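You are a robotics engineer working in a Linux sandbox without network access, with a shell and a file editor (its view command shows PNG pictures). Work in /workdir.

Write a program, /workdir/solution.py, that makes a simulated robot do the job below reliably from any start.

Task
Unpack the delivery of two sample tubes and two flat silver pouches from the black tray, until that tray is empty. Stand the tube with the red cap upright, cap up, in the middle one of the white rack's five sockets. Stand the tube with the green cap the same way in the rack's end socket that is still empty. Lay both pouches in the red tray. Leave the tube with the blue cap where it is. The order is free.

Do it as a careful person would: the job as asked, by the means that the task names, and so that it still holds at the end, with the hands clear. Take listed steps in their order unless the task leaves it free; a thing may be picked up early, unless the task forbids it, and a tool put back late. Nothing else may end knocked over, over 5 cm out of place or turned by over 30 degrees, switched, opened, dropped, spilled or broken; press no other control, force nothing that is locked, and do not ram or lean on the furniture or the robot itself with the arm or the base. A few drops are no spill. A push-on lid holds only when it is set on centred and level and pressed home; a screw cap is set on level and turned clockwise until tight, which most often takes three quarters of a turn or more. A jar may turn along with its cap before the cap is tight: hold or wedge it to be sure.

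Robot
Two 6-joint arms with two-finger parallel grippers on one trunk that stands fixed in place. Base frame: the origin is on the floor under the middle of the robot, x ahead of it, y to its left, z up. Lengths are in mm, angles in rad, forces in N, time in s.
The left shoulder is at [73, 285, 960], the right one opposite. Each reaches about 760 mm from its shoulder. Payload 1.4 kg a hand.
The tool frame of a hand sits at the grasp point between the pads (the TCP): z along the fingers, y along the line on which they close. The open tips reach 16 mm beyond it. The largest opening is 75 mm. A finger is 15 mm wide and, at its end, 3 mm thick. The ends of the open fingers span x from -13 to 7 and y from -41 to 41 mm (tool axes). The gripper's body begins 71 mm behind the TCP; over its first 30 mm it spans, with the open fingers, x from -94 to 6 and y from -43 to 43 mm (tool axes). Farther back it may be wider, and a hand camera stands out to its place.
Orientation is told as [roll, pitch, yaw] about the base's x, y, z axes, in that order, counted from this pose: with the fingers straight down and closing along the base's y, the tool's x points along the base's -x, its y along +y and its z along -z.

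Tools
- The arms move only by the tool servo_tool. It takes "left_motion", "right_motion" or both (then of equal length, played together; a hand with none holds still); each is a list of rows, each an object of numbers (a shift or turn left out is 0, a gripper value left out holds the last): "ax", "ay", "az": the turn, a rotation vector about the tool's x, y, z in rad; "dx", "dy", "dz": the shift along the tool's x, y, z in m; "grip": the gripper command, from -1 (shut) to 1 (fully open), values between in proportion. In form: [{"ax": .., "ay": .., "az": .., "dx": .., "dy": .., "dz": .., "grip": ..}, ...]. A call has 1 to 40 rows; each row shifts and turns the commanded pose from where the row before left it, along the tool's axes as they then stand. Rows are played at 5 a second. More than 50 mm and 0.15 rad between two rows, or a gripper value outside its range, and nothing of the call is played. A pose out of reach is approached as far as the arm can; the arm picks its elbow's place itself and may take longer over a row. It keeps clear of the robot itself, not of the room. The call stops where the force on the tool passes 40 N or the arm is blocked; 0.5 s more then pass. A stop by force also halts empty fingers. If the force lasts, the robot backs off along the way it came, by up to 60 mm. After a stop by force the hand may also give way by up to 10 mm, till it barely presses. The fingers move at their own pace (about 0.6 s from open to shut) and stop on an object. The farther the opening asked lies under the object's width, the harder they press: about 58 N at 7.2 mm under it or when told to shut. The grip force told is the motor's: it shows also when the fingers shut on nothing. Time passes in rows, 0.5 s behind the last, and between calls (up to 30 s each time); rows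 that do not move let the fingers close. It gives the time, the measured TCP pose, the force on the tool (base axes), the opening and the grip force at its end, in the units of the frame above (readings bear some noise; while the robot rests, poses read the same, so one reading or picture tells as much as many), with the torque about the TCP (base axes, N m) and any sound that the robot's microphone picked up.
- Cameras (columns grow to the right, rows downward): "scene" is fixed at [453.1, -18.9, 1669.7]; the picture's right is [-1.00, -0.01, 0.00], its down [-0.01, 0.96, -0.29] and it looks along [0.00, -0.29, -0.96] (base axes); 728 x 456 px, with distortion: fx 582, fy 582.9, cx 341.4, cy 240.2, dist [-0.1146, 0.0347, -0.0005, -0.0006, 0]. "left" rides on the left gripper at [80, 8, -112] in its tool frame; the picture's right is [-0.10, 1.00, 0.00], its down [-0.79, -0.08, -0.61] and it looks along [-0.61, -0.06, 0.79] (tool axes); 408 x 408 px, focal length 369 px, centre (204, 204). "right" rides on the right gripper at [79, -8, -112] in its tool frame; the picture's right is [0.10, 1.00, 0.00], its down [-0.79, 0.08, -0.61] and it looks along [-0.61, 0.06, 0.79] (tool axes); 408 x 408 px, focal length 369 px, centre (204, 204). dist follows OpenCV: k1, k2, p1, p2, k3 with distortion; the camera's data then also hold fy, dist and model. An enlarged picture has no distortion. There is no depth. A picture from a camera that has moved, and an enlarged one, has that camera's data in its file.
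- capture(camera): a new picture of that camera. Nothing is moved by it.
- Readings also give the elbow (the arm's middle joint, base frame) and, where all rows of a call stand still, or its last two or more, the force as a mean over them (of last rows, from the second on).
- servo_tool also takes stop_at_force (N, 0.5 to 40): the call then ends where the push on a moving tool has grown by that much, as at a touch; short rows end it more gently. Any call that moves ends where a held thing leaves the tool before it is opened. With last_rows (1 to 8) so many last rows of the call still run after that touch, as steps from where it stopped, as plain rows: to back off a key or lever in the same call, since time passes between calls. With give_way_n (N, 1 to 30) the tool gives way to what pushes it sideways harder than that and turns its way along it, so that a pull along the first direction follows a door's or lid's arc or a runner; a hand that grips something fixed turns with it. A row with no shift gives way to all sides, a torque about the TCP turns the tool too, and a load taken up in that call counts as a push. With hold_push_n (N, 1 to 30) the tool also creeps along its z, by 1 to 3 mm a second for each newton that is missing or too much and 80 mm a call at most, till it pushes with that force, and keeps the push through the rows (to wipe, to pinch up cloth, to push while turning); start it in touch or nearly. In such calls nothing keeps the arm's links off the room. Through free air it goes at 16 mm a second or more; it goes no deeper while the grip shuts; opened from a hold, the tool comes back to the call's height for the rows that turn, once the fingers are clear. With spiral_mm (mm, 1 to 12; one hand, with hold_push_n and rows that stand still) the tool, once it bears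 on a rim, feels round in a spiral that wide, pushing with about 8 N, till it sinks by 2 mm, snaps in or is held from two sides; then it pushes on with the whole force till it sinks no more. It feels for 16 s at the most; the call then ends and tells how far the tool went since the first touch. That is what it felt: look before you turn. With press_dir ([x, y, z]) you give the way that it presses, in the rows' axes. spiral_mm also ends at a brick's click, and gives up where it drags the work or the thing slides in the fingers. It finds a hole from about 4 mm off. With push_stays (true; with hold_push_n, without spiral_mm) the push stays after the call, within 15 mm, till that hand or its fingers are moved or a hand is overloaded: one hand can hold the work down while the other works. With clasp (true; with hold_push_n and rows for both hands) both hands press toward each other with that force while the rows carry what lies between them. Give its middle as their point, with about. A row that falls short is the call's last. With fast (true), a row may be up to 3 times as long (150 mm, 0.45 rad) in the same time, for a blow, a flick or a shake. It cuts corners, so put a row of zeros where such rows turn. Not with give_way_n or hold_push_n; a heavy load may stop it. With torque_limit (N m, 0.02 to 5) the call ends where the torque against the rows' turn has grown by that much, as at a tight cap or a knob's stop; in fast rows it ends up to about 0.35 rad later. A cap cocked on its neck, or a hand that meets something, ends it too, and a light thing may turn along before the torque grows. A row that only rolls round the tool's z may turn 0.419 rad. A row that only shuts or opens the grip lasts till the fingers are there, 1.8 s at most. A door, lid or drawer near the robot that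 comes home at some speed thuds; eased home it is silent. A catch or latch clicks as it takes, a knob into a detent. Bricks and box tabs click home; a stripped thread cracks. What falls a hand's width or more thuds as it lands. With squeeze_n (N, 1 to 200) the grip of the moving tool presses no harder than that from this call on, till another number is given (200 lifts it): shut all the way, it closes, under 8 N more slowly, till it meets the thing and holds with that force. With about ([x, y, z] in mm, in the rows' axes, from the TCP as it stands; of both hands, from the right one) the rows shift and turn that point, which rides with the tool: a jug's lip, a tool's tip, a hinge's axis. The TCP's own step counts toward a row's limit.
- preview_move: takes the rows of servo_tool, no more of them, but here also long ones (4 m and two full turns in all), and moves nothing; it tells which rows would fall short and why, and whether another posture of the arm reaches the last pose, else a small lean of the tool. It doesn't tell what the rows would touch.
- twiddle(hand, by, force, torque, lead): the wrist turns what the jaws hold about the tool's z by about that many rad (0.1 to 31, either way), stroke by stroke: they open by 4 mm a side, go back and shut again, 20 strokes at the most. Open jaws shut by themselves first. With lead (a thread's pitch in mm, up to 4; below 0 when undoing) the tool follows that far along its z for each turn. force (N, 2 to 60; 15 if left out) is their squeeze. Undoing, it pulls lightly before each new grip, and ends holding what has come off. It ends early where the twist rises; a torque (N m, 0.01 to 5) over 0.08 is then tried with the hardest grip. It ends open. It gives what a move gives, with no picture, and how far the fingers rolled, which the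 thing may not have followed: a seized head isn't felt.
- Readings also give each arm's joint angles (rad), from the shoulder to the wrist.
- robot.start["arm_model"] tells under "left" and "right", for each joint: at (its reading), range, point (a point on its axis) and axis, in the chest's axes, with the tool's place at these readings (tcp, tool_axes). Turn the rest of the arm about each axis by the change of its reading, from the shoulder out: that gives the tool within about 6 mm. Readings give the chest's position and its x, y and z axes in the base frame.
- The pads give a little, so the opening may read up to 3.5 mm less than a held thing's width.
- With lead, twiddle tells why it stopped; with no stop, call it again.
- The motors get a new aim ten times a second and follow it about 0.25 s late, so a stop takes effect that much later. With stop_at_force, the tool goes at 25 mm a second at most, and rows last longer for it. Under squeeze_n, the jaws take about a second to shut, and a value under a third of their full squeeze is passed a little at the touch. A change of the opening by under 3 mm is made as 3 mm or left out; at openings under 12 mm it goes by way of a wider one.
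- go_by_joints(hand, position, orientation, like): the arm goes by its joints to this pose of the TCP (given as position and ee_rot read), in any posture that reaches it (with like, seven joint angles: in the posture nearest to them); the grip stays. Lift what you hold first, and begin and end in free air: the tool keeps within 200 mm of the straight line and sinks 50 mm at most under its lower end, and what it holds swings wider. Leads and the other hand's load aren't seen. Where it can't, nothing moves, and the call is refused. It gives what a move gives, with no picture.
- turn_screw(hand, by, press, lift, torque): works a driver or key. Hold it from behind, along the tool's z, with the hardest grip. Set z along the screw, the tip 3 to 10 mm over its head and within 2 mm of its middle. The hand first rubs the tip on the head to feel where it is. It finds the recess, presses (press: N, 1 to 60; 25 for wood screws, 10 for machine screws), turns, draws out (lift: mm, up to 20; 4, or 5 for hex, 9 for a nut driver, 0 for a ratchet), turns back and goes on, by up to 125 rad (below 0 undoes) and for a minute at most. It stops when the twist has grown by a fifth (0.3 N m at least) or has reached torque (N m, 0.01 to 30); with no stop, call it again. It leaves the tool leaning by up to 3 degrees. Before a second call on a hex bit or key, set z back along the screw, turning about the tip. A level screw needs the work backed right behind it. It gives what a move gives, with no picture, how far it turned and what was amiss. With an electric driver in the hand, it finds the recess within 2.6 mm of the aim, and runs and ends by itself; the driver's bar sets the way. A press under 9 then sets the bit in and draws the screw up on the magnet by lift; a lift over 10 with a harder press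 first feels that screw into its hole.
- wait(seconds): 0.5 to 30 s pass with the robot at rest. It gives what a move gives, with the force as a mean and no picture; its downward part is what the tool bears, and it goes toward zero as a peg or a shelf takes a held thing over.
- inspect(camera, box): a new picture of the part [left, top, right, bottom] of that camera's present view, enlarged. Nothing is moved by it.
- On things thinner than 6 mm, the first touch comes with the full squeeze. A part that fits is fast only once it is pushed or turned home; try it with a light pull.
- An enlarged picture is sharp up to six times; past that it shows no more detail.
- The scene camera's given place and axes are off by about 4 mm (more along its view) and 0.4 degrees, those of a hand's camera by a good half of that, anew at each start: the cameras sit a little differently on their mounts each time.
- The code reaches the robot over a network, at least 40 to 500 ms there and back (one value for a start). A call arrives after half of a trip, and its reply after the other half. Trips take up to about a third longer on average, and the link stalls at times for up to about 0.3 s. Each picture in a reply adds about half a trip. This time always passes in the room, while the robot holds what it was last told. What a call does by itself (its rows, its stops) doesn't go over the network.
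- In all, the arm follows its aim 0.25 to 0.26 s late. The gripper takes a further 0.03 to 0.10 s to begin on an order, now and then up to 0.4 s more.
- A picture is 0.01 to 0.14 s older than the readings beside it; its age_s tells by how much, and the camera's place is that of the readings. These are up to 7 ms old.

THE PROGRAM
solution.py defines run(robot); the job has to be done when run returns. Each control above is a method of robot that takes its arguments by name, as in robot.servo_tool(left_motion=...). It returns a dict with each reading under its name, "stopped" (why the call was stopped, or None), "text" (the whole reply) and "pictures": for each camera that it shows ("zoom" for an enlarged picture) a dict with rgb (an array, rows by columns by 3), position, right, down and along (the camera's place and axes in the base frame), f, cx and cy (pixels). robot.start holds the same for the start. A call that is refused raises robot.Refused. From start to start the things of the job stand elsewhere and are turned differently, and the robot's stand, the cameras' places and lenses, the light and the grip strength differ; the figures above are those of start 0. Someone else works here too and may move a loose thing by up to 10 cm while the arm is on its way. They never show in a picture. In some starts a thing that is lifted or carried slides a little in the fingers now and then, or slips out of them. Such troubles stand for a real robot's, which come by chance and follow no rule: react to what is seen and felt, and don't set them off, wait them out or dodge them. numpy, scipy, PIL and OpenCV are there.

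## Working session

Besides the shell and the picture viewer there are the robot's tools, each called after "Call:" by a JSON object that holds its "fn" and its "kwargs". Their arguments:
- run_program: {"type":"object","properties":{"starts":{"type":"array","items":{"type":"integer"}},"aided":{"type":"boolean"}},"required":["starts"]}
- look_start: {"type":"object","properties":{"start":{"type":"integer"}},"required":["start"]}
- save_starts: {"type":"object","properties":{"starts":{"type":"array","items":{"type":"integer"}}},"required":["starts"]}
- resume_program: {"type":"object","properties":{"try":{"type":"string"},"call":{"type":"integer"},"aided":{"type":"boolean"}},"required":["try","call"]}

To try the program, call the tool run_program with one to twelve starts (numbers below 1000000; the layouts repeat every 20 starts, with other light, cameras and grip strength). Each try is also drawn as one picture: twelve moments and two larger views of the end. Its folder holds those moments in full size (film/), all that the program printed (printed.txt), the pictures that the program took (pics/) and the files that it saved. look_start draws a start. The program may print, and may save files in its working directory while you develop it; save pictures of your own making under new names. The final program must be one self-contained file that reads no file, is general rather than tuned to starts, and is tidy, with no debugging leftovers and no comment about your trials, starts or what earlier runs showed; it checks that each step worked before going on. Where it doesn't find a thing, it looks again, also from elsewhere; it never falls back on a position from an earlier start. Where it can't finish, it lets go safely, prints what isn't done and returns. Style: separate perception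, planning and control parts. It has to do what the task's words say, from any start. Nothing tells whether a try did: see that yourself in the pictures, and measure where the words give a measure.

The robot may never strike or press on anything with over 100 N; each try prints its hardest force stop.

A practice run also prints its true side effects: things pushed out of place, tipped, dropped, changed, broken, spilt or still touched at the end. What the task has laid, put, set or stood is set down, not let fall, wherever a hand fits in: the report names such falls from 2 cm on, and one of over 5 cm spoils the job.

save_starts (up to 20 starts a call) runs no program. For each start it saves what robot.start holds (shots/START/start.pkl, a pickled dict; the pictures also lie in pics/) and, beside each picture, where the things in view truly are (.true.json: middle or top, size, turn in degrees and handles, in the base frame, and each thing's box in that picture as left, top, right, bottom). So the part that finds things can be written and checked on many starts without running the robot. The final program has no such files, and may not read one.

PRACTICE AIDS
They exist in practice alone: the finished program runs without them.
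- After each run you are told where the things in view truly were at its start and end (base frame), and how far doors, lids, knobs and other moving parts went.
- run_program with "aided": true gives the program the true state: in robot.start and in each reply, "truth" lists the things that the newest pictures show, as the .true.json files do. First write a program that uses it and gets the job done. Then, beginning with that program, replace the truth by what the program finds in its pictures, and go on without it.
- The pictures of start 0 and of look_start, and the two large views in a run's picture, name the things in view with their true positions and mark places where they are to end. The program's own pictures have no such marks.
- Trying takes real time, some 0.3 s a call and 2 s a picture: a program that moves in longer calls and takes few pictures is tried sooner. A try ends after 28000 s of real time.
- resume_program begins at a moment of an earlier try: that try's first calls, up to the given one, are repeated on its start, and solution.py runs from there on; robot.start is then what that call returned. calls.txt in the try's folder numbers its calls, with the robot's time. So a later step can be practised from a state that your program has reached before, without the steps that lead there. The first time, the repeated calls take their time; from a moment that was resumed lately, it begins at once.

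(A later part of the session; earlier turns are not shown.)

```bash
cd /workdir; cat src/2_things.py
```

```text
# ----------------------------------------------------------------------------
# Perception: tubes, pouches and the hand's true pose
# ----------------------------------------------------------------------------

def on_floor(point, bench, fixtures):
    """The spot under a point: on the floor of a tray or of the rack, or else on the bench."""
    for name, pose in fixtures.items():
        if inset(*pose.inner(point)[:2], *FIXTURES[name].half) > 0:
            bench += FIXTURES[name].FLOOR
            break
    return np.array([point[0], point[1], bench])


def clearance(points, bench, fixtures):
    """How far each point is from the bench, the rack and the trays' walls."""
    return np.min([points[:, 2] - bench]
                  + [FIXTURES[name].distance(pose.inner(points)) for name, pose in fixtures.items()], axis=0)


def cap_of(tube):
    return tube.outer(UP * CAP_MIDDLE)


def tube_under(cap, axis):
    return Pose(cap - axis * CAP_MIDDLE, swing(UP, axis))


def cap_blobs(view, colour, z, hidden=None):
    """Places on level z of the patches that may be a cap of this colour, likeliest first."""
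    mask = view.coloured(colour) & (view.usable > 0)
    if hidden is not None:
        mask &= ~hidden
    mask = cv2.morphologyEx(mask.astype(np.uint8), cv2.MORPH_OPEN, np.ones((3, 3), np.uint8))
    _, _, stats, centres = cv2.connectedComponentsWithStats(mask)
    blobs = []
    for (_, _, width, height, area), centre in zip(stats[1:], centres[1:] + 0.5):
        point = view.on_level(centre, z)
        size = 2 * CAP_RADIUS * view.focal[0] / view.pose.inner(point)[2]
        fullness = area / (np.pi / 4 * size ** 2)
        if 0.25 < fullness < 2.6 and max(width, height) < 2.2 * size and area > 0.4 * width * height:
            blobs.append((abs(np.log(fullness)), point))
    return [point for _, point in sorted(blobs, key=lambda b: b[0])]


def fit_cap(view, colour, tube):
    """The tube shifted so that its cap fits the picture, and the share of the outline that fits."""
    to_camera = view.pose.inverse()
    size = CAP_RADIUS * view.focal[0] / view.pose.inner(cap_of(tube))[2]
    fit = fit_shapes(view, [CAPS[colour]], lambda x: [to_camera * Pose(x, tube.R)], tube.p,
                     spread(10, 10, 1), (max(4, int(size / 2)), 4, 3, 3))
    return Pose(fit.x, tube.R), (fit.shares[0] if fit.sought[0] > 20 else 0.0)


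def crossing(eyes, points):
    """The point nearest to all the lines from eye to point, and its distance from the farthest."""
    rays = unit(points - eyes)
    across = np.eye(3) - rays[:, :, None] * rays[:, None, :]
    point = np.linalg.lstsq(across.sum(0), np.einsum("nij,nj->i", across, eyes), rcond=None)[0]
    return point, np.linalg.norm(np.einsum("nij,nj->ni", across, point - eyes), axis=1).max()


def locate_cap(views, blobs):
    """The middle of a cap, from the blobs of each view; None if no two views agree."""
    seen = [(view.pose.p, points) for view, points in zip(views, blobs) if points]
    for count in range(len(seen), 1, -1):
        point, miss = min((crossing(np.array([eye for eye, _ in chosen]), np.array(points))
                           for chosen in itertools.combinations(seen, count)
                           for points in itertools.product(*[points for _, points in chosen])),
                          key=lambda found: found[1])
        if miss < 9:
            return point
    return None


def outline_steps(view, image, shape, pose, width):
    """The image's steps from outside to inside along a shape's outline; 0 where that isn't seen."""
    points, outward, _ = shape.edges(pose.inner(view.pose.p))
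    pixels = view.project(pose.outer([points - width * outward, points + width * outward]))
    inner, outer = view.sample(image, pixels) if len(points) else np.zeros((2, 0, 3))
    return (np.clip(inner - outer, -0.4, 0.4).T * view.sees(pixels).all(0)).T


def likeness(view, colour, tube):
    """How much a picture looks like a tube in this pose."""
    cap = outline_steps(view, view.channel(colour), CAPS[colour], tube, 1.5)
    parts = [*np.split(outline_steps(view, view.log, FILLING_SIDES, tube, 3.0), 2),
             outline_steps(view, view.log, FILLING_END, tube, 2.0)]
    left, right, end = (np.linalg.norm(part.sum(0)) / max(len(part), 1) for part in parts)
    return 6 * cap.mean() + 2 * min(left, right) + 0.3 * (left + right) + 0.5 * end


def fit_resting_tube(views, colour, cap, bench, fixtures):
    """The tube that fits the views best, of those with this cap that stand or rest on something."""
    floor = on_floor(cap, bench, fixtures)
    if cap[2] < floor[2] + CAP_RADIUS + 14:
        cap = floor + UP * CAP_RADIUS
    axes = [np.cos(rise) * level(angle) + np.sin(rise) * UP for rise in np.arange(-30, 71, 6) * DEG
            for angle in np.linspace(0, 2 * np.pi, int(72 * np.cos(rise)), endpoint=False)]
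    body = np.arange(10, CAP_MIDDLE - 5, 5)[:, None]
    for _ in range(2):
        gaps = [clearance(cap - body * axis, floor[2] + 3, fixtures) for axis in axes]
        resting = [axis for axis, gap in zip(axes, gaps) if gap.min() > 2 and gap[4:].min() < 11.5]
        tube = max((tube_under(cap, axis) for axis in resting + [UP]),
                   key=lambda t: sum(likeness(view, colour, t) for view in views))
        fits = [fit_cap(view, colour, tube) for view in views]
        cap = np.median([cap_of(fitted) for fitted, share in fits if share > 0.4] + [cap], axis=0)
    return tube_under(cap, tube.axis)


def between_pads(held):
    """The pose that shutting fingers give a tube: midway between the pads and flat on them."""
    return tube_under(cap_of(held) * [1, 0, 1], unit(held.axis * [1, 0, 1]))


def learn_filling(view, tube):
    axis = tube.outer([[0, 0, z] for z in range(12, 42, 2)])
    pixels = view.project(axis)
    seen = view.sees(pixels)
    pixels = pixels[seen] if seen.any() else pixels
    view.learn_channel("filling", np.median(view.sample(view.rgb, pixels[None])[0], axis=0))


def fit_held_tube(view, colour, tool, held, fresh=False):
    """The pose in the hand of a tube last known at held; None if its cap isn't there.

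    The filling shows the tube's direction sharply only against a plain ground, as just after
    the grip. Later the cap's slide is followed, and the direction changes on a large swing only.
    """
    to_camera = view.pose.inverse() * tool
    cap = cap_of(held)
    across = np.cross([0, 1, 0], held.axis)

    def in_hand(x):
        turned = turn(x[3] * across + [0, x[4], 0]) @ held.R
        middle = cap + x[0] * across + [0, x[1], 0] + x[2] * held.axis
        return Pose(middle - turned @ UP * CAP_MIDDLE, turned)

    def attempt(shapes, covariance, reaches, guess):
        learn_filling(view, tool * in_hand(guess))
        return fit_shapes(view, shapes, lambda x: [to_camera * in_hand(x)] * len(shapes),
                          np.zeros(5), covariance, reaches, guess)

    whole, stiff = [CAPS[colour], FILLING_SIDES, FILLING_END], (0.03 * DEG, 0.03 * DEG)
    slide = (2.0, 3.0, 2.0) if fresh else (0.5, 0.5, 4.0)
    slid = [attempt(whole[:1], spread(*slide, *stiff), reaches, np.zeros(5))
            for reaches in ((5, 3, 3), (24, 16, 10, 5, 3))]
    if max(fit.shares[0] for fit in slid) < 0.7:
        slide = (6.0, 3.0, 8.0)
        slid += [attempt(whole[:1], spread(*slide, *stiff), (24, 16, 10, 5, 3), -np.eye(5)[2] * drop)
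                 for drop in (0, 7, 14)]
    slid = max(slid, key=lambda fit: fit.matched[0])
    note("slid", shares=slid.shares, x=slid.x[:3])
    if slid.shares[0] < 0.4:
        return None
    same = attempt(whole, spread(*slide, *stiff), (3,), slid.x)
    if not fresh and same.shares[0] > 0.75 and same.shares[2] > 0.5:
        return in_hand(slid.x)
    swung = max((attempt(whole, spread(*slide, 2 * DEG, 10 * DEG), (8, 5, 3, 3),
                         slid.x + [0, 0, 0, 0, pitch * DEG])
                 for pitch in (0, -5, 5, -10, 10, -16, 16, -24, 24)),
                key=lambda fit: fit.shares.sum() - 0.5 * abs(fit.x[4]))
    note("swung", same=same.shares, best=swung.shares, x=swung.x[:3], r=swung.x[3:] / DEG)
    if fresh:
        believed = swung.shares[2] > max(0.6, same.shares[2] - 0.1)
    else:
        believed = abs(swung.x[4]) > 6 * DEG and swung.shares.sum() > same.shares.sum() + 0.5
    return in_hand(swung.x if believed else slid.x)


def foil(view, fixtures):
    """Evidence, from -1 to 1, that a pixel shows foil or label: lighter than its ground, and grey."""
    red, green, blue = cv2.split(view.log)
    bright = max(np.percentile(green[view.usable > 0], 90), np.log(150))
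    least = np.full_like(green, bright - 1.0)
    grey = 20 * np.minimum(blue - red + 0.14, blue - green + 0.11)
    for name, pose in fixtures.items():
        shape = FIXTURES[name]
        if shape is RACK:
            continue
        inside = view.silhouette(pose.outer(shape.rings[0] - 3 * shape.normals)) & (view.usable > 0)
        if inside.any():
            ground = np.percentile(green[inside], 55) if shape is BLACK_TRAY else bright - 2.0
            least[inside] = min(ground + 0.5, bright - 0.7)
            grey[inside] = 6 * (0.33 - np.abs(red - green)[inside])
    evidence = np.clip(np.minimum(4 * (green - least), grey), -1, 1)
    evidence[(blue - red > 0.5) & (blue - green > 0.45)] = 1
    return evidence


def changed(view, earlier):
    """Mask of the pixels that differ from an earlier picture of the same camera."""
    step = np.abs(view.log - earlier.log).max(axis=2)
    return cv2.morphologyEx((step > 0.15).astype(np.uint8), cv2.MORPH_CLOSE, np.ones((7, 7))) > 0


def foil_plan(view, evidence, z, region):
    """A plan of the region, and the evidence for foil on it without specks and gaps."""
    plan = Plan(view, z, region, 2.5)
    evidence = np.where(plan.seen, plan.redraw(evidence), -1).astype(np.float32)
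    evidence = cv2.morphologyEx(evidence, cv2.MORPH_CLOSE, np.ones((5, 5), np.uint8))
    return plan, cv2.morphologyEx(evidence, cv2.MORPH_OPEN, np.ones((5, 5), np.uint8))


def pouch_share(spots):
    """The share of a flat pouch's area that so many spots of a foil plan make up."""
    return len(spots) * 2.5 ** 2 / POUCH_AREA


def spots_apart(spots, others):
    """The spots that aren't among the others."""
    return spots[KDTree(others).query(spots)[0] > 2]


@dataclass(eq=False)
class Pouch:
    """Its pose has x along its length; spots are the points where its foil shows."""
    pose: Pose
    spots: np.ndarray

    @property
    def flat(self):
        return pouch_share(self.spots) > 0.85

    def spots_near(self, point, radius):
        return self.spots[np.linalg.norm(self.spots[:, :2] - point[:2], axis=1) < radius]

    @staticmethod
    def over(spots):
        length = np.linalg.eigh(np.cov(spots[:, :2].T))[1][:, 1]
        return Pouch(Pose.flat(*spots.mean(0), bearing(length)), spots)


def pouch_pattern(x, y):
    depth = inset(x, y, *POUCH_HALF)
    return (depth > 0), (depth < -1) & (depth > -12)


def find_pouches(view, evidence, z, region):
    """The pouches, flat or folded, that lie on level z, likeliest first."""
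    plan, evidence = foil_plan(view, evidence, z, region)
    pouches = []
    while len(pouches) < POUCH_COUNT and pouch_share(plan.points[evidence > 0]) > 0.15:
        _, pose = plan.best_match(evidence, pouch_pattern, 100, np.arange(-90, 90, 3) * DEG)
        local = pose.inner(plan.points)
        near = inset(local[..., 0], local[..., 1], *POUCH_HALF) > -5
        pouch = Pouch(pose, plan.points[near & (evidence > 0)])
        if pouch_share(pouch.spots) < 0.15:
            break
        pouches.append(pouch if pouch.flat else Pouch.over(pouch.spots))
        evidence[near] = -0.3
    return pouches


def tray_load(view, evidence, tray):
    """Spots of the foil in the red tray and of what reaches out from it."""
    plan, evidence = foil_plan(view, evidence, tray.p[2] + 22, around(tray.p, 220))
    local = tray.inner(plan.points)
    _, patches = cv2.connectedComponents((evidence > 0).astype(np.uint8))
    inside = inset(local[..., 0], local[..., 1], *RED_TRAY.half) > 8
    return plan.points[np.isin(patches, patches[inside & (evidence > 0)])]


def mask_own_fingers(view, opening):
    """Strike the gripper out of a hand camera's picture."""
    w, scale = opening, view.usable.shape[1] / 408
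    parts = [[(218 - 1.32 * w, 138 - 0.09 * w), (216 - 1.38 * w, 320), (80 - 2.2 * w, 320),
              (100 - 2.0 * w, 268 - 0.2 * w), (168 - 1.41 * w, 200 - 0.3 * w),
              (203 - 1.32 * w, 135 - 0.09 * w)],
             [(204 + 1.3 * w, 138 + 0.1 * w), (198 + 1.25 * w, 190), (196 + 1.3 * w, 380),
              (340 + 2.0 * w, 380), (322 + 1.5 * w, 285), (250 + 1.4 * w, 198 + 0.05 * w),
              (219 + 1.32 * w, 137 + 0.12 * w)],
             [(0, 305), (330 - 1.5 * w, 318), (335 - 1.5 * w, 358), (408, 365), (408, 408), (0, 408)]]
    for part in parts:
        cv2.fillPoly(view.usable, [(np.array(part) * scale).astype(np.int32)], 0)


class HandError:
    """How the hand's true pose differs from its reading.

    x holds a shift in the base frame, and a shift and a turn in the tool's frame.
    """

    def __init__(self):
        self.x = np.zeros(9)
        self.covariance = spread(6, 6, 8, 4, 4, 4, *[3 * DEG] * 3)
        self.seen_at = None

    def true(self, read, x=None):
        x = self.x if x is None else x
        return (read * Pose(x[3:6], turn(x[6:9]))).shifted(x[:3])

    def read(self, true):
        return true.shifted(-self.x[:3]) * Pose(self.x[3:6], turn(self.x[6:9])).inverse()

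    def loosened(self, read):
        """The covariance after the arm has gone on to this pose."""
        if self.seen_at is None:
            return self.covariance
        way = min(np.linalg.norm(read.p - self.seen_at.p), 300)
        angle = min(read.angle_to(self.seen_at), 1.5)
        shift, rotation = 0.4 + 0.008 * way + 2 * angle, (0.1 + 0.001 * way + 0.8 * angle) * DEG
        return self.covariance + spread(*[shift] * 3, 0.1, 0.1, 0.1, *[rotation] * 3)

    def update(self, view, read, mount, fixtures, free):
        """Learn from the fixtures' edges in a hand picture.

        Gives each fixture's refitted pose, the share of its visible outline that fits, and
        the count of outline points in view.
        """
        names = list(fixtures)
        covariance = np.zeros((9 + 3 * len(names),) * 2)
        covariance[:9, :9] = self.loosened(read)
        covariance[9:, 9:] = spread(*[1.0, 1.0, 0.3 * DEG] * len(names))
        mean = np.r_[self.x, np.zeros(3 * len(names))]

        def poses(x):
            return [Pose.flat(*(fixtures[n].p + [dx, dy, 0]), fixtures[n].yaw + dyaw)
                    for n, (dx, dy, dyaw) in zip(names, x[9:].reshape(-1, 3))]

        def place(x):
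            to_camera = (self.true(read, x) * mount).inverse()
            return [to_camera * pose for pose in poses(x)]

        def attempt(guess, reaches):
            return fit_shapes(view, [FIXTURES[n] for n in names], place, mean, covariance,
                              reaches, guess, [free[n] for n in names])

        def merit(fit):
            return fit.matched.sum() - 0.4 * fit.sought.sum()

        if self.seen_at is None:
            guesses = self.rough_guesses(view, names, place, mean)
        else:
            guesses = [mean + np.eye(len(mean))[i] * s for i in range(3) for s in (-4, 4)]
        fits = [attempt(mean, (5, 3, 3)), attempt(mean, (12, 8, 5, 3, 3))]
        if self.seen_at is None or max(f.matched.sum() / max(f.sought.sum(), 1) for f in fits) < 0.7:
            fits += [attempt(guess, (10, 6, 4, 3, 3)) for guess in guesses]
        fit = max(fits, key=merit)
        if fit.matched.sum() > max(25, 0.5 * fit.sought.sum()):
            self.x, self.covariance, self.seen_at = fit.x[:9], fit.covariance[:9, :9], read
        return dict(zip(names, zip(poses(fit.x), fit.shares, fit.sought)))

    @staticmethod
    def rough_guesses(view, names, place, mean):
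        """The errors, out of a coarse grid, under which the fixtures' outlines fit best."""
        blurred = [cv2.GaussianBlur(view.channel(FIXTURES[n].channel), (0, 0), 5) for n in names]
        outlines = [FIXTURES[n].edges(local.inner(np.zeros(3))) for n, local in zip(names, place(mean))]
        scored = []
        angles = np.arange(-6, 6.1, 2) * DEG
        for roll in angles:
            for pitch in np.arange(-9, 9.1, 1.5) * DEG:
                for yaw in angles:
                    x = mean.copy()
                    x[6:9] = roll, pitch, yaw
                    score = 0.0
                    for image, local, (points, normals, _) in zip(blurred, place(x), outlines):
                        pixels = view.pixels(local.outer([points - 3 * normals, points + 3 * normals]))
                        inner, outer = view.sample(image, pixels)
                        score += np.clip(inner - outer, -0.3, 0.3)[view.sees(pixels).all(0)].sum()
                    scored.append((score, x))
        guesses = [x for _, x in sorted(scored, key=lambda s: -s[0])[:6]]
        sideways = [np.eye(len(mean))[i] * s for i in (0, 1) for s in (-10, 10)]
        return guesses + [x + shift for x in [mean] + guesses[:2] for shift in sideways]
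```

```bash
cd /workdir; cat src/2z_lookout.py src/3_plan.py
```

```text
class Lookout:
    """Takes the pictures and keeps the places of the things."""

    def __init__(self, robot, arm):
        self.robot, self.arm = robot, arm
        self.mount = arm.reading.inverse() * View(robot.start["pictures"][arm.side]).pose
        x, y, z = arm.reach.shoulder
        self.region = (x + 200, y - 600), (x + 820, y + 450)
        self.heights = z + np.arange(-300, -40, 30)
        self.bench = self.free_end = None
        self.fixtures, self.tubes, self.sightings, self.pouches = {}, {}, {}, []
        self.no_caps = []
        self.first_view = self.first_covered = None
        self.loads = [np.zeros((0, 3))]

    def socket(self, number):
        """The middle of a socket's floor, counted from the middle one toward the free end."""
        rack = self.fixtures["rack"]
        side = np.sign(rack.R[:, 0] @ self.free_end)
        return rack.outer([side * number * RACK.PITCH, 0, RACK.FLOOR])

    def depth_in(self, name, point):
        """How far inside a fixture's outline a point lies (below 0 outside)."""
        if name not in self.fixtures:
            return -np.inf
        return inset(*self.fixtures[name].inner(point).T[:2], *FIXTURES[name].half)

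    def covered(self, view, *names):
        """Mask of these fixtures in a picture."""
        mask = np.zeros(view.usable.shape, bool)
        for name in names:
            if name in self.fixtures:
                mask |= view.silhouette(self.fixtures[name].outer(FIXTURES[name].hull), 3)
        return mask

    def covered_by_rack(self, view):
        """Mask of the rack and the tubes in a picture."""
        mask = self.covered(view, "rack")
        for tube in self.tubes.values():
            mask |= view.silhouette(tube.outer(TUBE.hull), 3)
        return mask

    def scene(self):
        return View(self.robot.capture(camera="scene")["pictures"]["scene"])

    def find_fixtures(self, view, names):
        for name in names:
            pose = find_fixture(view, FIXTURES[name], self.bench, self.region)
            if pose:
                self.fixtures[name] = pose

    def red_tray_moved(self):
        """Whether the scene camera shows a new patch of red beside the red tray's place."""
        view, tray = self.scene(), self.fixtures["red tray"]
        known = cv2.dilate(self.first_view.coloured("red").astype(np.uint8), np.ones((5, 5))) > 0
        new = view.coloured("red") & ~(known | self.covered(view, "red tray") | self.covered_by_rack(view))
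        plan = Plan(view, self.bench + RED_TRAY.height, around(tray.p, RED_TRAY.radius + 100), 2.5)
        note("new red", (plan.redraw(new)[plan.seen] > 0.5).sum() * plan.step ** 2)
        return (plan.redraw(new)[plan.seen] > 0.5).sum() * plan.step ** 2 > 600

    def caps(self, view, colour, height):
        """Where, this high over the bench, a picture may show a cap near the black tray or the rack."""
        hidden = self.covered(view, "red tray") if colour == "red" else None
        return [cap for cap in cap_blobs(view, colour, self.bench + height, hidden)
                if max(self.depth_in("black tray", cap), self.depth_in("rack", cap)) > -150
                and all(apart(cap, place) > 3 for place in self.no_caps)][:3]

    def find_tubes(self, view, colours):
        """Keep what may be these tubes' caps, and the poses of the tubes that seem to stand."""
        for colour in colours:
            caps = self.caps(view, colour, Tray.FLOOR + CAP_MIDDLE)
            if caps:
                self.sightings[colour] = view, caps
            for cap in caps:
                tube, share = fit_cap(view, colour, Pose(on_floor(cap, self.bench, self.fixtures)))
                note("   cap", colour, tube=tube.p, share=share)
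                if share > 0.6:
                    self.tubes[colour] = tube
                    break
        if self.free_end is None and "blue" in self.tubes and self.depth_in("rack", self.tubes["blue"].p) > 0:
            self.free_end = unit(self.fixtures["rack"].p - self.tubes["blue"].p)

    def refind_tube(self, view, colour, least_share):
        """A known tube's pose renewed from a close view; None if it isn't there."""
        known = self.tubes[colour]
        cap = cap_of(known)
        for place in self.caps(view, colour, cap[2] - self.bench):
            tube, share = fit_cap(view, colour, known.shifted(place - cap))
            note("   cap", colour, tube=tube.p, share=share)
            if share > least_share and apart(tube.p, known.p) < 12:
                return tube
        return None

    def locate_tube(self, views, colour):
        """A tube's pose, standing or not, from views taken from different places; or None."""
        cap = locate_cap(views, [self.caps(view, colour, TUBE_LENGTH / 2) for view in views])
        if cap is None:
            return None
        tube = fit_resting_tube(views, colour, cap, self.bench, self.fixtures)
        if lean(tube.axis) > MOST_LEAN:
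            return tube
        tube, floor = tube_under(cap_of(tube), UP), on_floor(cap_of(tube), self.bench, self.fixtures)
        return Pose(floor) if abs(tube.p[2] - floor[2]) < 8 else tube

    @property
    def arrivals(self):
        """How often the foil in the red tray has grown by a pouch."""
        return len(self.loads) - 1

    def find_foil(self, view):
        """Find the pouches. Off the trays, only what wasn't there at first may be one."""
        arm = view.silhouette(self.arm.outline())
        if self.first_view is None:
            self.first_view, self.first_covered = view, self.covered(view, *FIXTURES) | arm
        corners = [pose.outer(FIXTURES[name].hull) for name, pose in self.fixtures.items()]
        nearby = view.silhouette(np.vstack(corners), 35)
        new = changed(view, self.first_view) & nearby & ~self.first_covered & ~arm
        allowed = (new | self.covered(view, "black tray", "red tray")) & ~self.covered_by_rack(view)
        evidence = np.where(allowed, foil(view, self.fixtures), -1)
        if "red tray" in self.fixtures:
            tray = self.fixtures["red tray"]
            spots = tray_load(view, evidence, tray)
            if pouch_share(spots) < pouch_share(self.loads[-1]) + 0.08:
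                self.loads.pop()
            self.loads.append(tray.inner(spots))
            evidence[view.silhouette(spots, 3) | self.covered(view, "red tray")] = -1
        pouches = find_pouches(view, evidence, self.bench + POUCH_THICKNESS, self.region)
        self.pouches = [p for p in pouches if self.depth_in("black tray", p.pose.p) > -20]
        strays = [p for p in pouches if p not in self.pouches]
        self.pouches += strays[:max(POUCH_COUNT - self.arrivals - len(self.pouches), 0)]

    def overhang(self):
        """The pouch that hangs out over the red tray's rim, if there is one."""
        load = self.loads[-1]
        outside = load[inset(load[:, 0], load[:, 1], *RED_TRAY.half) < 0]
        if pouch_share(outside) < 0.1 or "red tray" not in self.fixtures:
            return None
        spots = load[np.linalg.norm(load - outside.mean(0), axis=1) < 95]
        return Pouch.over(self.fixtures["red tray"].outer(spots))

    def newcomer(self):
        """The pouch that came into the red tray last, as far as it shows."""
        spots = spots_apart(self.loads[-1], self.loads[-2])
        return Pouch.over(self.fixtures["red tray"].outer(spots)) if pouch_share(spots) > 0.05 else None

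    def recall(self, pouch):
        """Count a pouch in the red tray as no longer there."""
        self.loads[-2:] = [spots_apart(self.loads[-1], self.fixtures["red tray"].inner(pouch.spots))]

    def survey(self):
        """Find everything anew in a picture of the scene camera."""
        view = self.scene()
        first = self.bench is None
        self.fixtures, self.tubes, self.sightings, self.pouches = {}, {}, {}, []
        if first:
            self.bench = find_bench(view, self.region, self.heights)
            if self.bench is None:
                return
        self.find_fixtures(view, FIXTURES)
        if first and self.fixtures:
            self.bench, self.fixtures = refine_bench(view, self.fixtures)
        self.find_tubes(view, CAPS)
        if self.fixtures:
            self.find_foil(view)
        note("survey", bench=self.bench, fixtures=self.fixtures)
        note("      ", tubes={c: t.p for c, t in self.tubes.items()}, pouches=[(p.pose, pouch_share(p.spots)) for p in self.pouches], foil=[pouch_share(l) for l in self.loads], out=pouch_share(self.loads[-1][inset(*self.loads[-1].T[:2], *RED_TRAY.half) < 0]))

    def fill_in(self, view):
        """Add what a hand picture shows of the things that are missing."""
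        self.find_fixtures(view, [name for name in FIXTURES if name not in self.fixtures])
        self.find_tubes(view, [colour for colour in CAPS if colour not in self.tubes])
        if not self.pouches and self.arrivals < POUCH_COUNT:
            allowed = self.covered(view, "black tray") & ~self.covered_by_rack(view)
            self.pouches = find_pouches(view, np.where(allowed, foil(view, self.fixtures), -1),
                                        self.bench + POUCH_THICKNESS, self.region)

    def glance(self, load=None):
        """A hand picture, with its camera's pose corrected by the fixtures that it shows.

        load holds points, in the tool's frame, round what the hand carries. Gives the view,
        the hand's true pose and how well each fixture fits.
        """
        view = View(self.robot.capture(camera=self.arm.side)["pictures"][self.arm.side])
        mask_own_fingers(view, self.arm.opening)
        read = view.pose * self.mount.inverse()
        view.pose = self.arm.error.true(read) * self.mount
        clear = np.ones(view.usable.shape, bool)
        for tube in self.tubes.values():
            clear &= ~view.silhouette(tube.outer(TUBE.hull), 4)
        if load is not None:
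            clear &= ~view.silhouette(self.arm.error.true(read).outer(load), 4)
        free = {n: clear if n == "rack" else clear & ~self.covered(view, "rack") for n in self.fixtures}
        seen = self.arm.error.update(view, read, self.mount, self.fixtures, free) if self.fixtures else {}
        view.pose = self.arm.error.true(read) * self.mount
        note("glance", good=self.arm.error.seen_at is read, x=self.arm.error.x[:6], r=self.arm.error.x[6:] / DEG, seen={n: (round(s[1], 2), int(s[2])) for n, s in seen.items()})
        return view, self.arm.error.true(read), seen


# ----------------------------------------------------------------------------
# Planning
# ----------------------------------------------------------------------------

FINGERTIPS = np.array([-3.0, 0.0, 16.0])
IN_FULL_VIEW = np.array([-30.0, 0.0, 113.0])
FULL_OPENING = 75.0


def hand_pose(point, heading, tilt, bank=0.0):
    """The hand at a point, its fingers leaning by tilt toward heading and by bank to its left."""
    return Pose(np.array(point, float),
                turn(UP * heading) @ turn([bank, 0, 0]) @ turn([0, -tilt, 0]) @ FINGERS_DOWN)


class Reach:
    """The kinematics of one arm."""
    LIMIT_MARGIN, LEAST_ELBOW, EASY_ELBOW = 0.07, 0.45, 0.8

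    def __init__(self, start, side):
        model = start["arm_model"][side]
        chest = Pose(np.array(start["chest position"], float), np.array(start["chest axes"], float).T)
        self.joints = [i for i, axis in enumerate(model["axis"]) if np.linalg.norm(axis) > 0.5]
        self.home = np.array(model["at"])[self.joints]
        self.points = chest.outer(np.array(model["point"])[self.joints])
        self.axes = unit(np.array(model["axis"])[self.joints] @ chest.R.T)
        self.tool = chest * Pose(np.array(model["tcp"], float),
                                 turn(turn_vector(np.array(model["tool_axes"], float).T)))
        self.limits = np.array(model["range"])[self.joints] + [self.LIMIT_MARGIN, -self.LIMIT_MARGIN]
        self.limits[2, 0] = self.LEAST_ELBOW
        self.shoulder = self.points[0]

    def outward(self, point):
        return bearing(point - self.shoulder)

    def forward(self, angles):
        """The tool's pose and the Jacobian."""
        link, points, axes = Pose(np.zeros(3)), [], []
        for point, axis, angle in zip(self.points, self.axes, angles - self.home):
            points.append(link.outer(point))
            axes.append(link.R @ axis)
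            turned = turn(axis * angle)
            link = link * Pose(point - turned @ point, turned)
        tool, axes = link * self.tool, np.array(axes)
        return tool, np.vstack([np.cross(axes, tool.p - np.array(points)).T, axes.T])

    def solve(self, pose, angles=None):
        """Joint angles that reach the pose well within the limits, or None."""
        angles = np.clip(self.home if angles is None else angles, *self.limits.T)
        scale, last = np.array([1, 1, 1, 200, 200, 200]), np.inf
        for _ in range(40):
            tool, jacobian = self.forward(angles)
            error = np.r_[pose.p - tool.p, turn_vector(pose.R @ tool.R.T)] * scale
            size = np.linalg.norm(error)
            if size < 0.3:
                return angles
            if abs(last - size) < 0.01:
                break
            jacobian, last = jacobian * scale[:, None], size
            step = np.linalg.solve(jacobian.T @ jacobian + 25 * np.eye(6), jacobian.T @ error)
            angles = np.clip(angles + step * min(1, 0.5 / np.abs(step).max()), *self.limits.T)
        return None

    def between(self, start, end):
        """Poses from start to end, 20 mm or less apart, with all joints turning evenly."""
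        first = self.solve(start)
        last = self.solve(end)
        if first is None or last is None:
            return None
        steps = 2 + int(np.abs(last - first).max() / 0.03)
        inner = [self.forward(angles)[0] for angles in np.linspace(first, last, steps)[1:-1]]
        return [start] + inner + [end]

    def comfortable(self, pose):
        """Whether the pose is reached with room to spare for corrections."""
        angles = self.solve(pose)
        return (angles is not None and angles[2] > self.EASY_ELBOW
                and np.minimum(angles - self.limits[:, 0], self.limits[:, 1] - angles).min() > 0.06)


def hand_spheres(opening):
    """Balls (x, y, z, radius in the tool's frame) that together cover the hand."""
    finger = [(-8, 2, 13, 3), (2, 2, 13, 3), (-3, 2, 1, 8), (-6, 4, -14, 10), (-12, 6, -32, 14),
              (-24, 6, -52, 20)]
    fingers = [(x, side * (opening / 2 + y), z, radius) for x, y, z, radius in finger for side in (-1, 1)]
    body = [(x, y, -90, 22) for x in (-76, -44, -12) for y in (-34, 0, 34)]
    camera_and_wrist = [(84, -8, -120, 26), (45, -4, -125, 16), (-44, 0, -135, 40), (-60, 0, -180, 55),
                        (-44, 0, -240, 45)]
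    return np.array(fingers + body + camera_and_wrist, float)


def between_fingertips(opening):
    """Points, as balls without size, on the line along which the fingertips close."""
    return np.array([[FINGERTIPS[0], y, FINGERTIPS[2] - 2, 0] for y in np.linspace(-1, 1, 15) * (opening / 2 + 3)])


def tube_spheres(tube):
    return np.array([[*tube.outer(UP * z), CAP_RADIUS] for z in np.linspace(10, TUBE_LENGTH - 8, 7)])


def pouch_spheres(pouch):
    """Balls that cover a pouch as it hangs from the fingers."""
    return np.array([[*pouch.outer([x, 0, -22]), 36] for x in (-40, 0, 40)])


class Room:
    """What the hand and its load have to keep clear of."""

    def __init__(self, bench, fixtures, tubes):
        self.bench, self.fixtures = bench, fixtures
        self.balls = np.vstack([np.zeros((0, 4))] + [tube_spheres(tube) for tube in tubes])

    def on_floor(self, point):
        return on_floor(point, self.bench, self.fixtures)

    def gap(self, pose, spheres):
        """The least distance between anything and balls that ride with this pose."""
        centres = pose.outer(spheres[:, :3])
        distances = [clearance(centres, self.bench, self.fixtures)]
        distances += [np.linalg.norm(centres - ball[:3], axis=1) - ball[3] for ball in self.balls]
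        return float((np.min(distances, axis=0) - spheres[:, 3]).min())

    def way_gap(self, poses, spheres):
        gaps = []
        for a, b in zip(poses, poses[1:]):
            steps = 2 + int(np.linalg.norm(b.p - a.p) / 10 + a.angle_to(b) / 0.08)
            gaps += [self.gap(a.toward(b, share), spheres) for share in np.linspace(0, 1, steps)]
        return min(gaps)


HEADING_OFFSETS = np.array([0, -12, 12, -25, 25, -40, 40, -55, 55, -75, 75]) * DEG
CROSSWISE_OFFSETS = np.array([-90, 90, -102, 102]) * DEG
STEEPEST_SLANT = 62 * DEG
TUBE_OPENING, CAP_DEPTH = 50.0, 6.0
LAYING_OPENING = 62.0
EASY_RADIUS = 440.0


def folded_hand(reach, heading, radius, rise):
    """The hand drawn in toward its shoulder."""
    return hand_pose(reach.shoulder + level(heading) * radius + UP * rise, heading, 8 * DEG)


def fingertips(hand):
    """The spot between the fingertips' lowest corners."""
    return hand.outer(FINGERTIPS) - UP * 5 * abs(hand.R[2, 0])


def hand_on_tube(foot, heading, tilt):
    """The hand round the cap of an upright tube."""
    hand = hand_pose(foot + UP * CAP_MIDDLE, heading, tilt)
    return hand.shifted(hand.axis * CAP_DEPTH)


def by_cap(held):
    """Whether a tube is held by its cap, with the fingers slanting toward its foot."""
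    return np.linalg.norm(cap_of(held)) < 22 and lean(-held.axis) < STEEPEST_SLANT + 12 * DEG


def hand_for_upright(held, foot, heading):
    """The hand that holds its tube upright with the foot at this place."""
    hand = hand_pose(foot, heading, 0.0)
    turned = swing(hand.R @ held.axis, UP) @ hand.R
    return Pose(foot - turned @ held.p, turned)


def hand_for_level(held, spot, heading):
    """The hand that holds its tube level, lying with its middle on this spot."""
    hand = hand_pose(spot, heading, wrap(np.arctan2(-held.axis[2], held.axis[0]), np.pi))
    hand = hand.shifted(spot + UP * CAP_RADIUS - (hand * held).outer(UP * TUBE_LENGTH / 2))
    return hand.shifted(UP * max(spot[2] + 2 - fingertips(hand)[2], 0))


def hand_on_spot(spot, heading, tilt, bank=0.0):
    """The hand with its fingertips level with a spot, one on either side of it."""
    hand = hand_pose(spot, heading, tilt, bank)
    return hand.shifted(hand.p - fingertips(hand))


class Planner:
    """Chooses hand poses that the arm reaches and that touch nothing else."""

    def __init__(self, reach, error):
        self.reach, self.error = reach, error

    def reaches(self, *poses):
        return all(self.reach.comfortable(self.error.read(pose)) for pose in poses)

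    def just_reaches(self, *poses):
        return all(self.reach.solve(self.error.read(pose)) is not None for pose in poses)

    def viewing(self, room, point, offset):
        """The hand whose camera looks at a point, turned by offset from the outward direction."""
        for tilt in np.arange(8, 50, 8) * DEG:
            hand = hand_pose(point, self.reach.outward(point) + offset, tilt)
            hand = hand.shifted(-hand.R @ IN_FULL_VIEW)
            hand = hand.shifted(UP * max(room.bench + 110 - fingertips(hand)[2], 0))
            if self.reaches(hand):
                return hand
        return None

    def search_points(self, bench):
        """Points that cover the bench within the arm's reach, in the order of one sweep."""
        x, y, _ = self.reach.shoulder
        across = np.arange(-340, 221, 140)
        return [np.array([x + ahead, y + left, bench])
                for ahead, row in ((370, across), (510, across[::-1])) for left in row]

    def heading_for(self, room, hand_at, place, rise, offsets=HEADING_OFFSETS, at_a_stretch=False):
        """A heading with which hand_at(place, heading) can come down from rise above, or None."""
        demands = [(10, self.reaches), (3, self.reaches)] + [(3, self.just_reaches)] * at_a_stretch
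        for least_gap, reaches in demands:
            for heading in self.reach.outward(place) + offsets:
                hand = hand_at(place, heading)
                above = hand.shifted(UP * rise)
                if (room.way_gap([above, hand], hand_spheres(TUBE_OPENING)) > least_gap
                        and reaches(above, hand)):
                    return heading
        return None

    def standing_grasp(self, room, foot, goal):
        """Heading and tilt with which a standing tube can be taken and stood at goal."""
        for tilt in np.arange(16, 47, 3) * DEG:
            def hand_at(place, heading):
                return hand_on_tube(place, heading, tilt)
            if self.heading_for(room, hand_at, goal, 55) is not None:
                heading = self.heading_for(room, hand_at, foot, 55)
                if heading is not None:
                    return heading, tilt
        return None

    def fallen_grasp(self, room, tube):
        """The hand round a tube that lies or leans, and its opening; or None.

        Best is a grip on the cap that slants toward the foot: with that the tube can be stood up.
        Next to a wall one finger may have to wedge in beside the tube.
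        """
        underside = bearing(tube.R.T @ -UP)
        slants = np.arange(30, 131, 10) * DEG
        choices = []
        for roll, slant in itertools.product(np.arange(0, 360, 10) * DEG, np.r_[slants, -slants]):
            axes = tube.R @ hand_pose(UP, underside + roll, slant).R
            if lean(-axes[:, 2]) > 46 * DEG or abs(axes[2, 1]) > 0.52:
                continue
            for along, (opening, aside) in itertools.product(
                    (CAP_MIDDLE, 58, 42, 26, 10), ((46, 0), (30, 0), (36, -3), (36, 3), (32, -6), (32, 6))):
                stands_up = along == CAP_MIDDLE and abs(slant) < STEEPEST_SLANT
                balls, point = hand_spheres(opening), tube.outer(UP * along)
                hand = Pose(point + axes @ [-FINGERTIPS[0], aside, 0], axes)
                spare = room.on_floor(point)[2] - (hand.outer(balls[:, :3])[:, 2] - balls[:, 3]).min()
                depth = min(CAP_DEPTH if stands_up else -5, spare / axes[2, 2])
                hand = hand.shifted(hand.axis * depth)
                gap = min(room.gap(hand.shifted(UP * 6), balls), 4)
                if depth > -12 and gap > -10 and room.gap(hand, between_fingertips(opening)) > 0:
                    slack = opening / 2 - abs(aside) - CAP_RADIUS
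                    cost = 0.3 * abs(slant) if stands_up else 1.5 + 0.005 * abs(along - 50)
                    cost += 0.5 * lean(-hand.axis) + abs(axes[2, 1]) - 0.03 * (slack + gap + depth)
                    choices.append((cost - 0.2 * (min(slack, 3) + min(gap, 0)), gap, opening, hand))
        for _, gap, opening, hand in sorted(choices, key=lambda choice: choice[0]):
            if self.comes_down(room, hand, [opening], gap - 2) and self.just_reaches(hand.shifted(UP * 60)):
                note("fallen grasp", gap=gap, opening=opening, hand=hand, held=hand.inverse() * tube)
                return hand, opening
        return None

    def resting_place(self, room, held, pouches):
        """How to set a held tube on a free part of the black tray's floor; or None.

        It is stood up if the grip allows that, and else laid crosswise, where a better grip is
        to be had. Gives the function for the hand, the spot and the heading.
        """
        if "black tray" not in room.fixtures:
            return None
        ways = [(hand_for_level, CROSSWISE_OFFSETS, 50)]
        if by_cap(held):
            ways.insert(0, (hand_for_upright, np.r_[HEADING_OFFSETS, CROSSWISE_OFFSETS], 28))
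        tray, steps = room.fixtures["black tray"], np.arange(-100, 101, 25)
        spots = sorted((tray.outer([x, y, Tray.FLOOR]) for x in steps for y in steps),
                       key=lambda spot: abs(apart(spot, self.reach.shoulder) - EASY_RADIUS))
        for hand_for, offsets, margin in ways:
            free = [spot for spot in spots
                    if all(inset(*pouch.pose.inner(spot)[:2], *POUCH_HALF) < -margin for pouch in pouches)
                    and room.gap(Pose(spot), np.array([[0, 0, 70, 0]])) > margin + 17]
            for spot in free[:20]:
                heading = self.heading_for(room, lambda place, h: hand_for(held, place, h), spot, 45, offsets)
                if heading is not None:
                    return hand_for, spot, heading
        return None

    def comes_down(self, room, hand, openings, least_gap):
        """Whether the hand can come down here from above and bring its fingers to each opening."""
        low, above = hand.shifted(UP * 6), hand.shifted(UP * 45)
        return (all(room.gap(low, hand_spheres(opening)) > least_gap for opening in openings)
                and room.way_gap([above, low], hand_spheres(openings[0])) > least_gap
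                and self.reaches(hand, above))

    def pinch(self, room, pouch):
        """The hand that pinches a pouch, best at its middle and square to its length; and its opening."""
        outward = self.reach.outward(pouch.pose.p)
        angles = []
        for skew in np.arange(0, 360, 10) * DEG:
            heading = pouch.pose.yaw + skew
            off = abs(wrap(heading - outward))
            for tilt in np.arange(0, 41, 2) * DEG:
                cost = abs(wrap(skew, np.pi)) + 0.3 * tilt + 2 * max(tilt - 22 * DEG, 0) + 0.05 * off
                if off < 105 * DEG:
                    angles.append((cost, heading, tilt))
        steps = np.arange(-45, 46, 15)
        spots = [pouch.pose.outer([x, y, 0]) for x in steps for y in steps[1:-1]]
        grips = [(apart(spot, pouch.pose.p) + FULL_OPENING - opening, opening, tuple(spot))
                 for spot in spots for opening in (FULL_OPENING, 50.0)
                 if pouch_share(pouch.spots_near(spot, 20)) > 0.05 or apart(spot, pouch.pose.p) < 1]
        for _, opening, spot in sorted(grips):
            for _, heading, tilt in sorted(angles):
                hand = hand_on_spot(room.on_floor(spot), heading, tilt)
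                if self.comes_down(room, hand, (opening, opening / 2, 0), 2):
                    return hand, opening
        return None

    def laying(self, room, side, held):
        """The hand that lays a pouch along one side of the red tray, nearly level."""
        tray = room.fixtures["red tray"]
        outward = self.reach.outward(tray.p)
        level_hand = Pose(np.zeros(3), held.R.T)
        twist = bearing(np.cross(level_hand.R[:, 1], UP))
        level_tilt = np.arcsin(level_hand.axis @ level(twist))
        ahead = level_hand.outer(held.p - FINGERTIPS) @ level(twist)
        choices = []
        for aligned in tray.yaw + twist + np.array([0, np.pi]):
            for skew in np.arange(-30, 31, 10) * DEG:
                off = abs(wrap(aligned + skew - outward))
                for tilt in np.arange(-12, 37, 4) * DEG:
                    for bank in np.arange(-15, 16, 5) * DEG:
                        cost = abs(skew) + 0.7 * abs(tilt - level_tilt) + 1.5 * abs(bank) + 0.03 * off
                        if off < 105 * DEG:
                            choices += [(cost - 0.012 * step, step, aligned + skew, tilt, bank)
                                        for step in (22, 14, 6)]
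        for _, step, heading, tilt, bank in sorted(choices):
            spot = tray.outer([0, side * step, Tray.FLOOR]) - level(heading) * np.clip(ahead, -20, 20)
            hand = hand_on_spot(spot, heading, tilt, bank)
            if self.comes_down(room, hand.shifted(UP * 6), [LAYING_OPENING], 0):
                return hand
        return None

    def raised(self, pose, z):
        """The pose at another height, leaning outward as far as the arm needs for that."""
        outward = self.reach.outward(pose.p)
        for angle in np.arange(0, 45, 5) * DEG:
            leaning = Pose(pose.at_height(z).p, turn(level(outward - np.pi / 2) * angle) @ pose.R)
            if self.reach.solve(self.error.read(leaning)) is not None:
                return leaning
        return None

    def leg(self, start, end):
        """Closely spaced poses from start to end, along a way that the arm can follow."""
        poses = self.reach.between(self.error.read(start), self.error.read(end))
        return [self.error.true(pose) for pose in poses] if poses else [start, end]

    def way(self, room, start, end, spheres):
        """Legs from start to end that rise as far as needed to keep clear."""
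        needed = min(room.gap(start, spheres), room.gap(end, spheres), 14) - 2
        best = [self.leg(start, end)]
        widest = room.way_gap(best[0], spheres)
        for z in max(start.p[2], end.p[2]) + np.arange(0, 130, 15):
            stops = [start, self.raised(start, z), self.raised(end, z), end]
            if widest >= needed or None in stops:
                break
            legs = [self.leg(a, b) for a, b in zip(stops, stops[1:]) if np.linalg.norm(b.p - a.p) > 1]
            gap = min(room.way_gap(leg, spheres) for leg in legs)
            if gap > widest:
                best, widest = legs, gap
        return best
```

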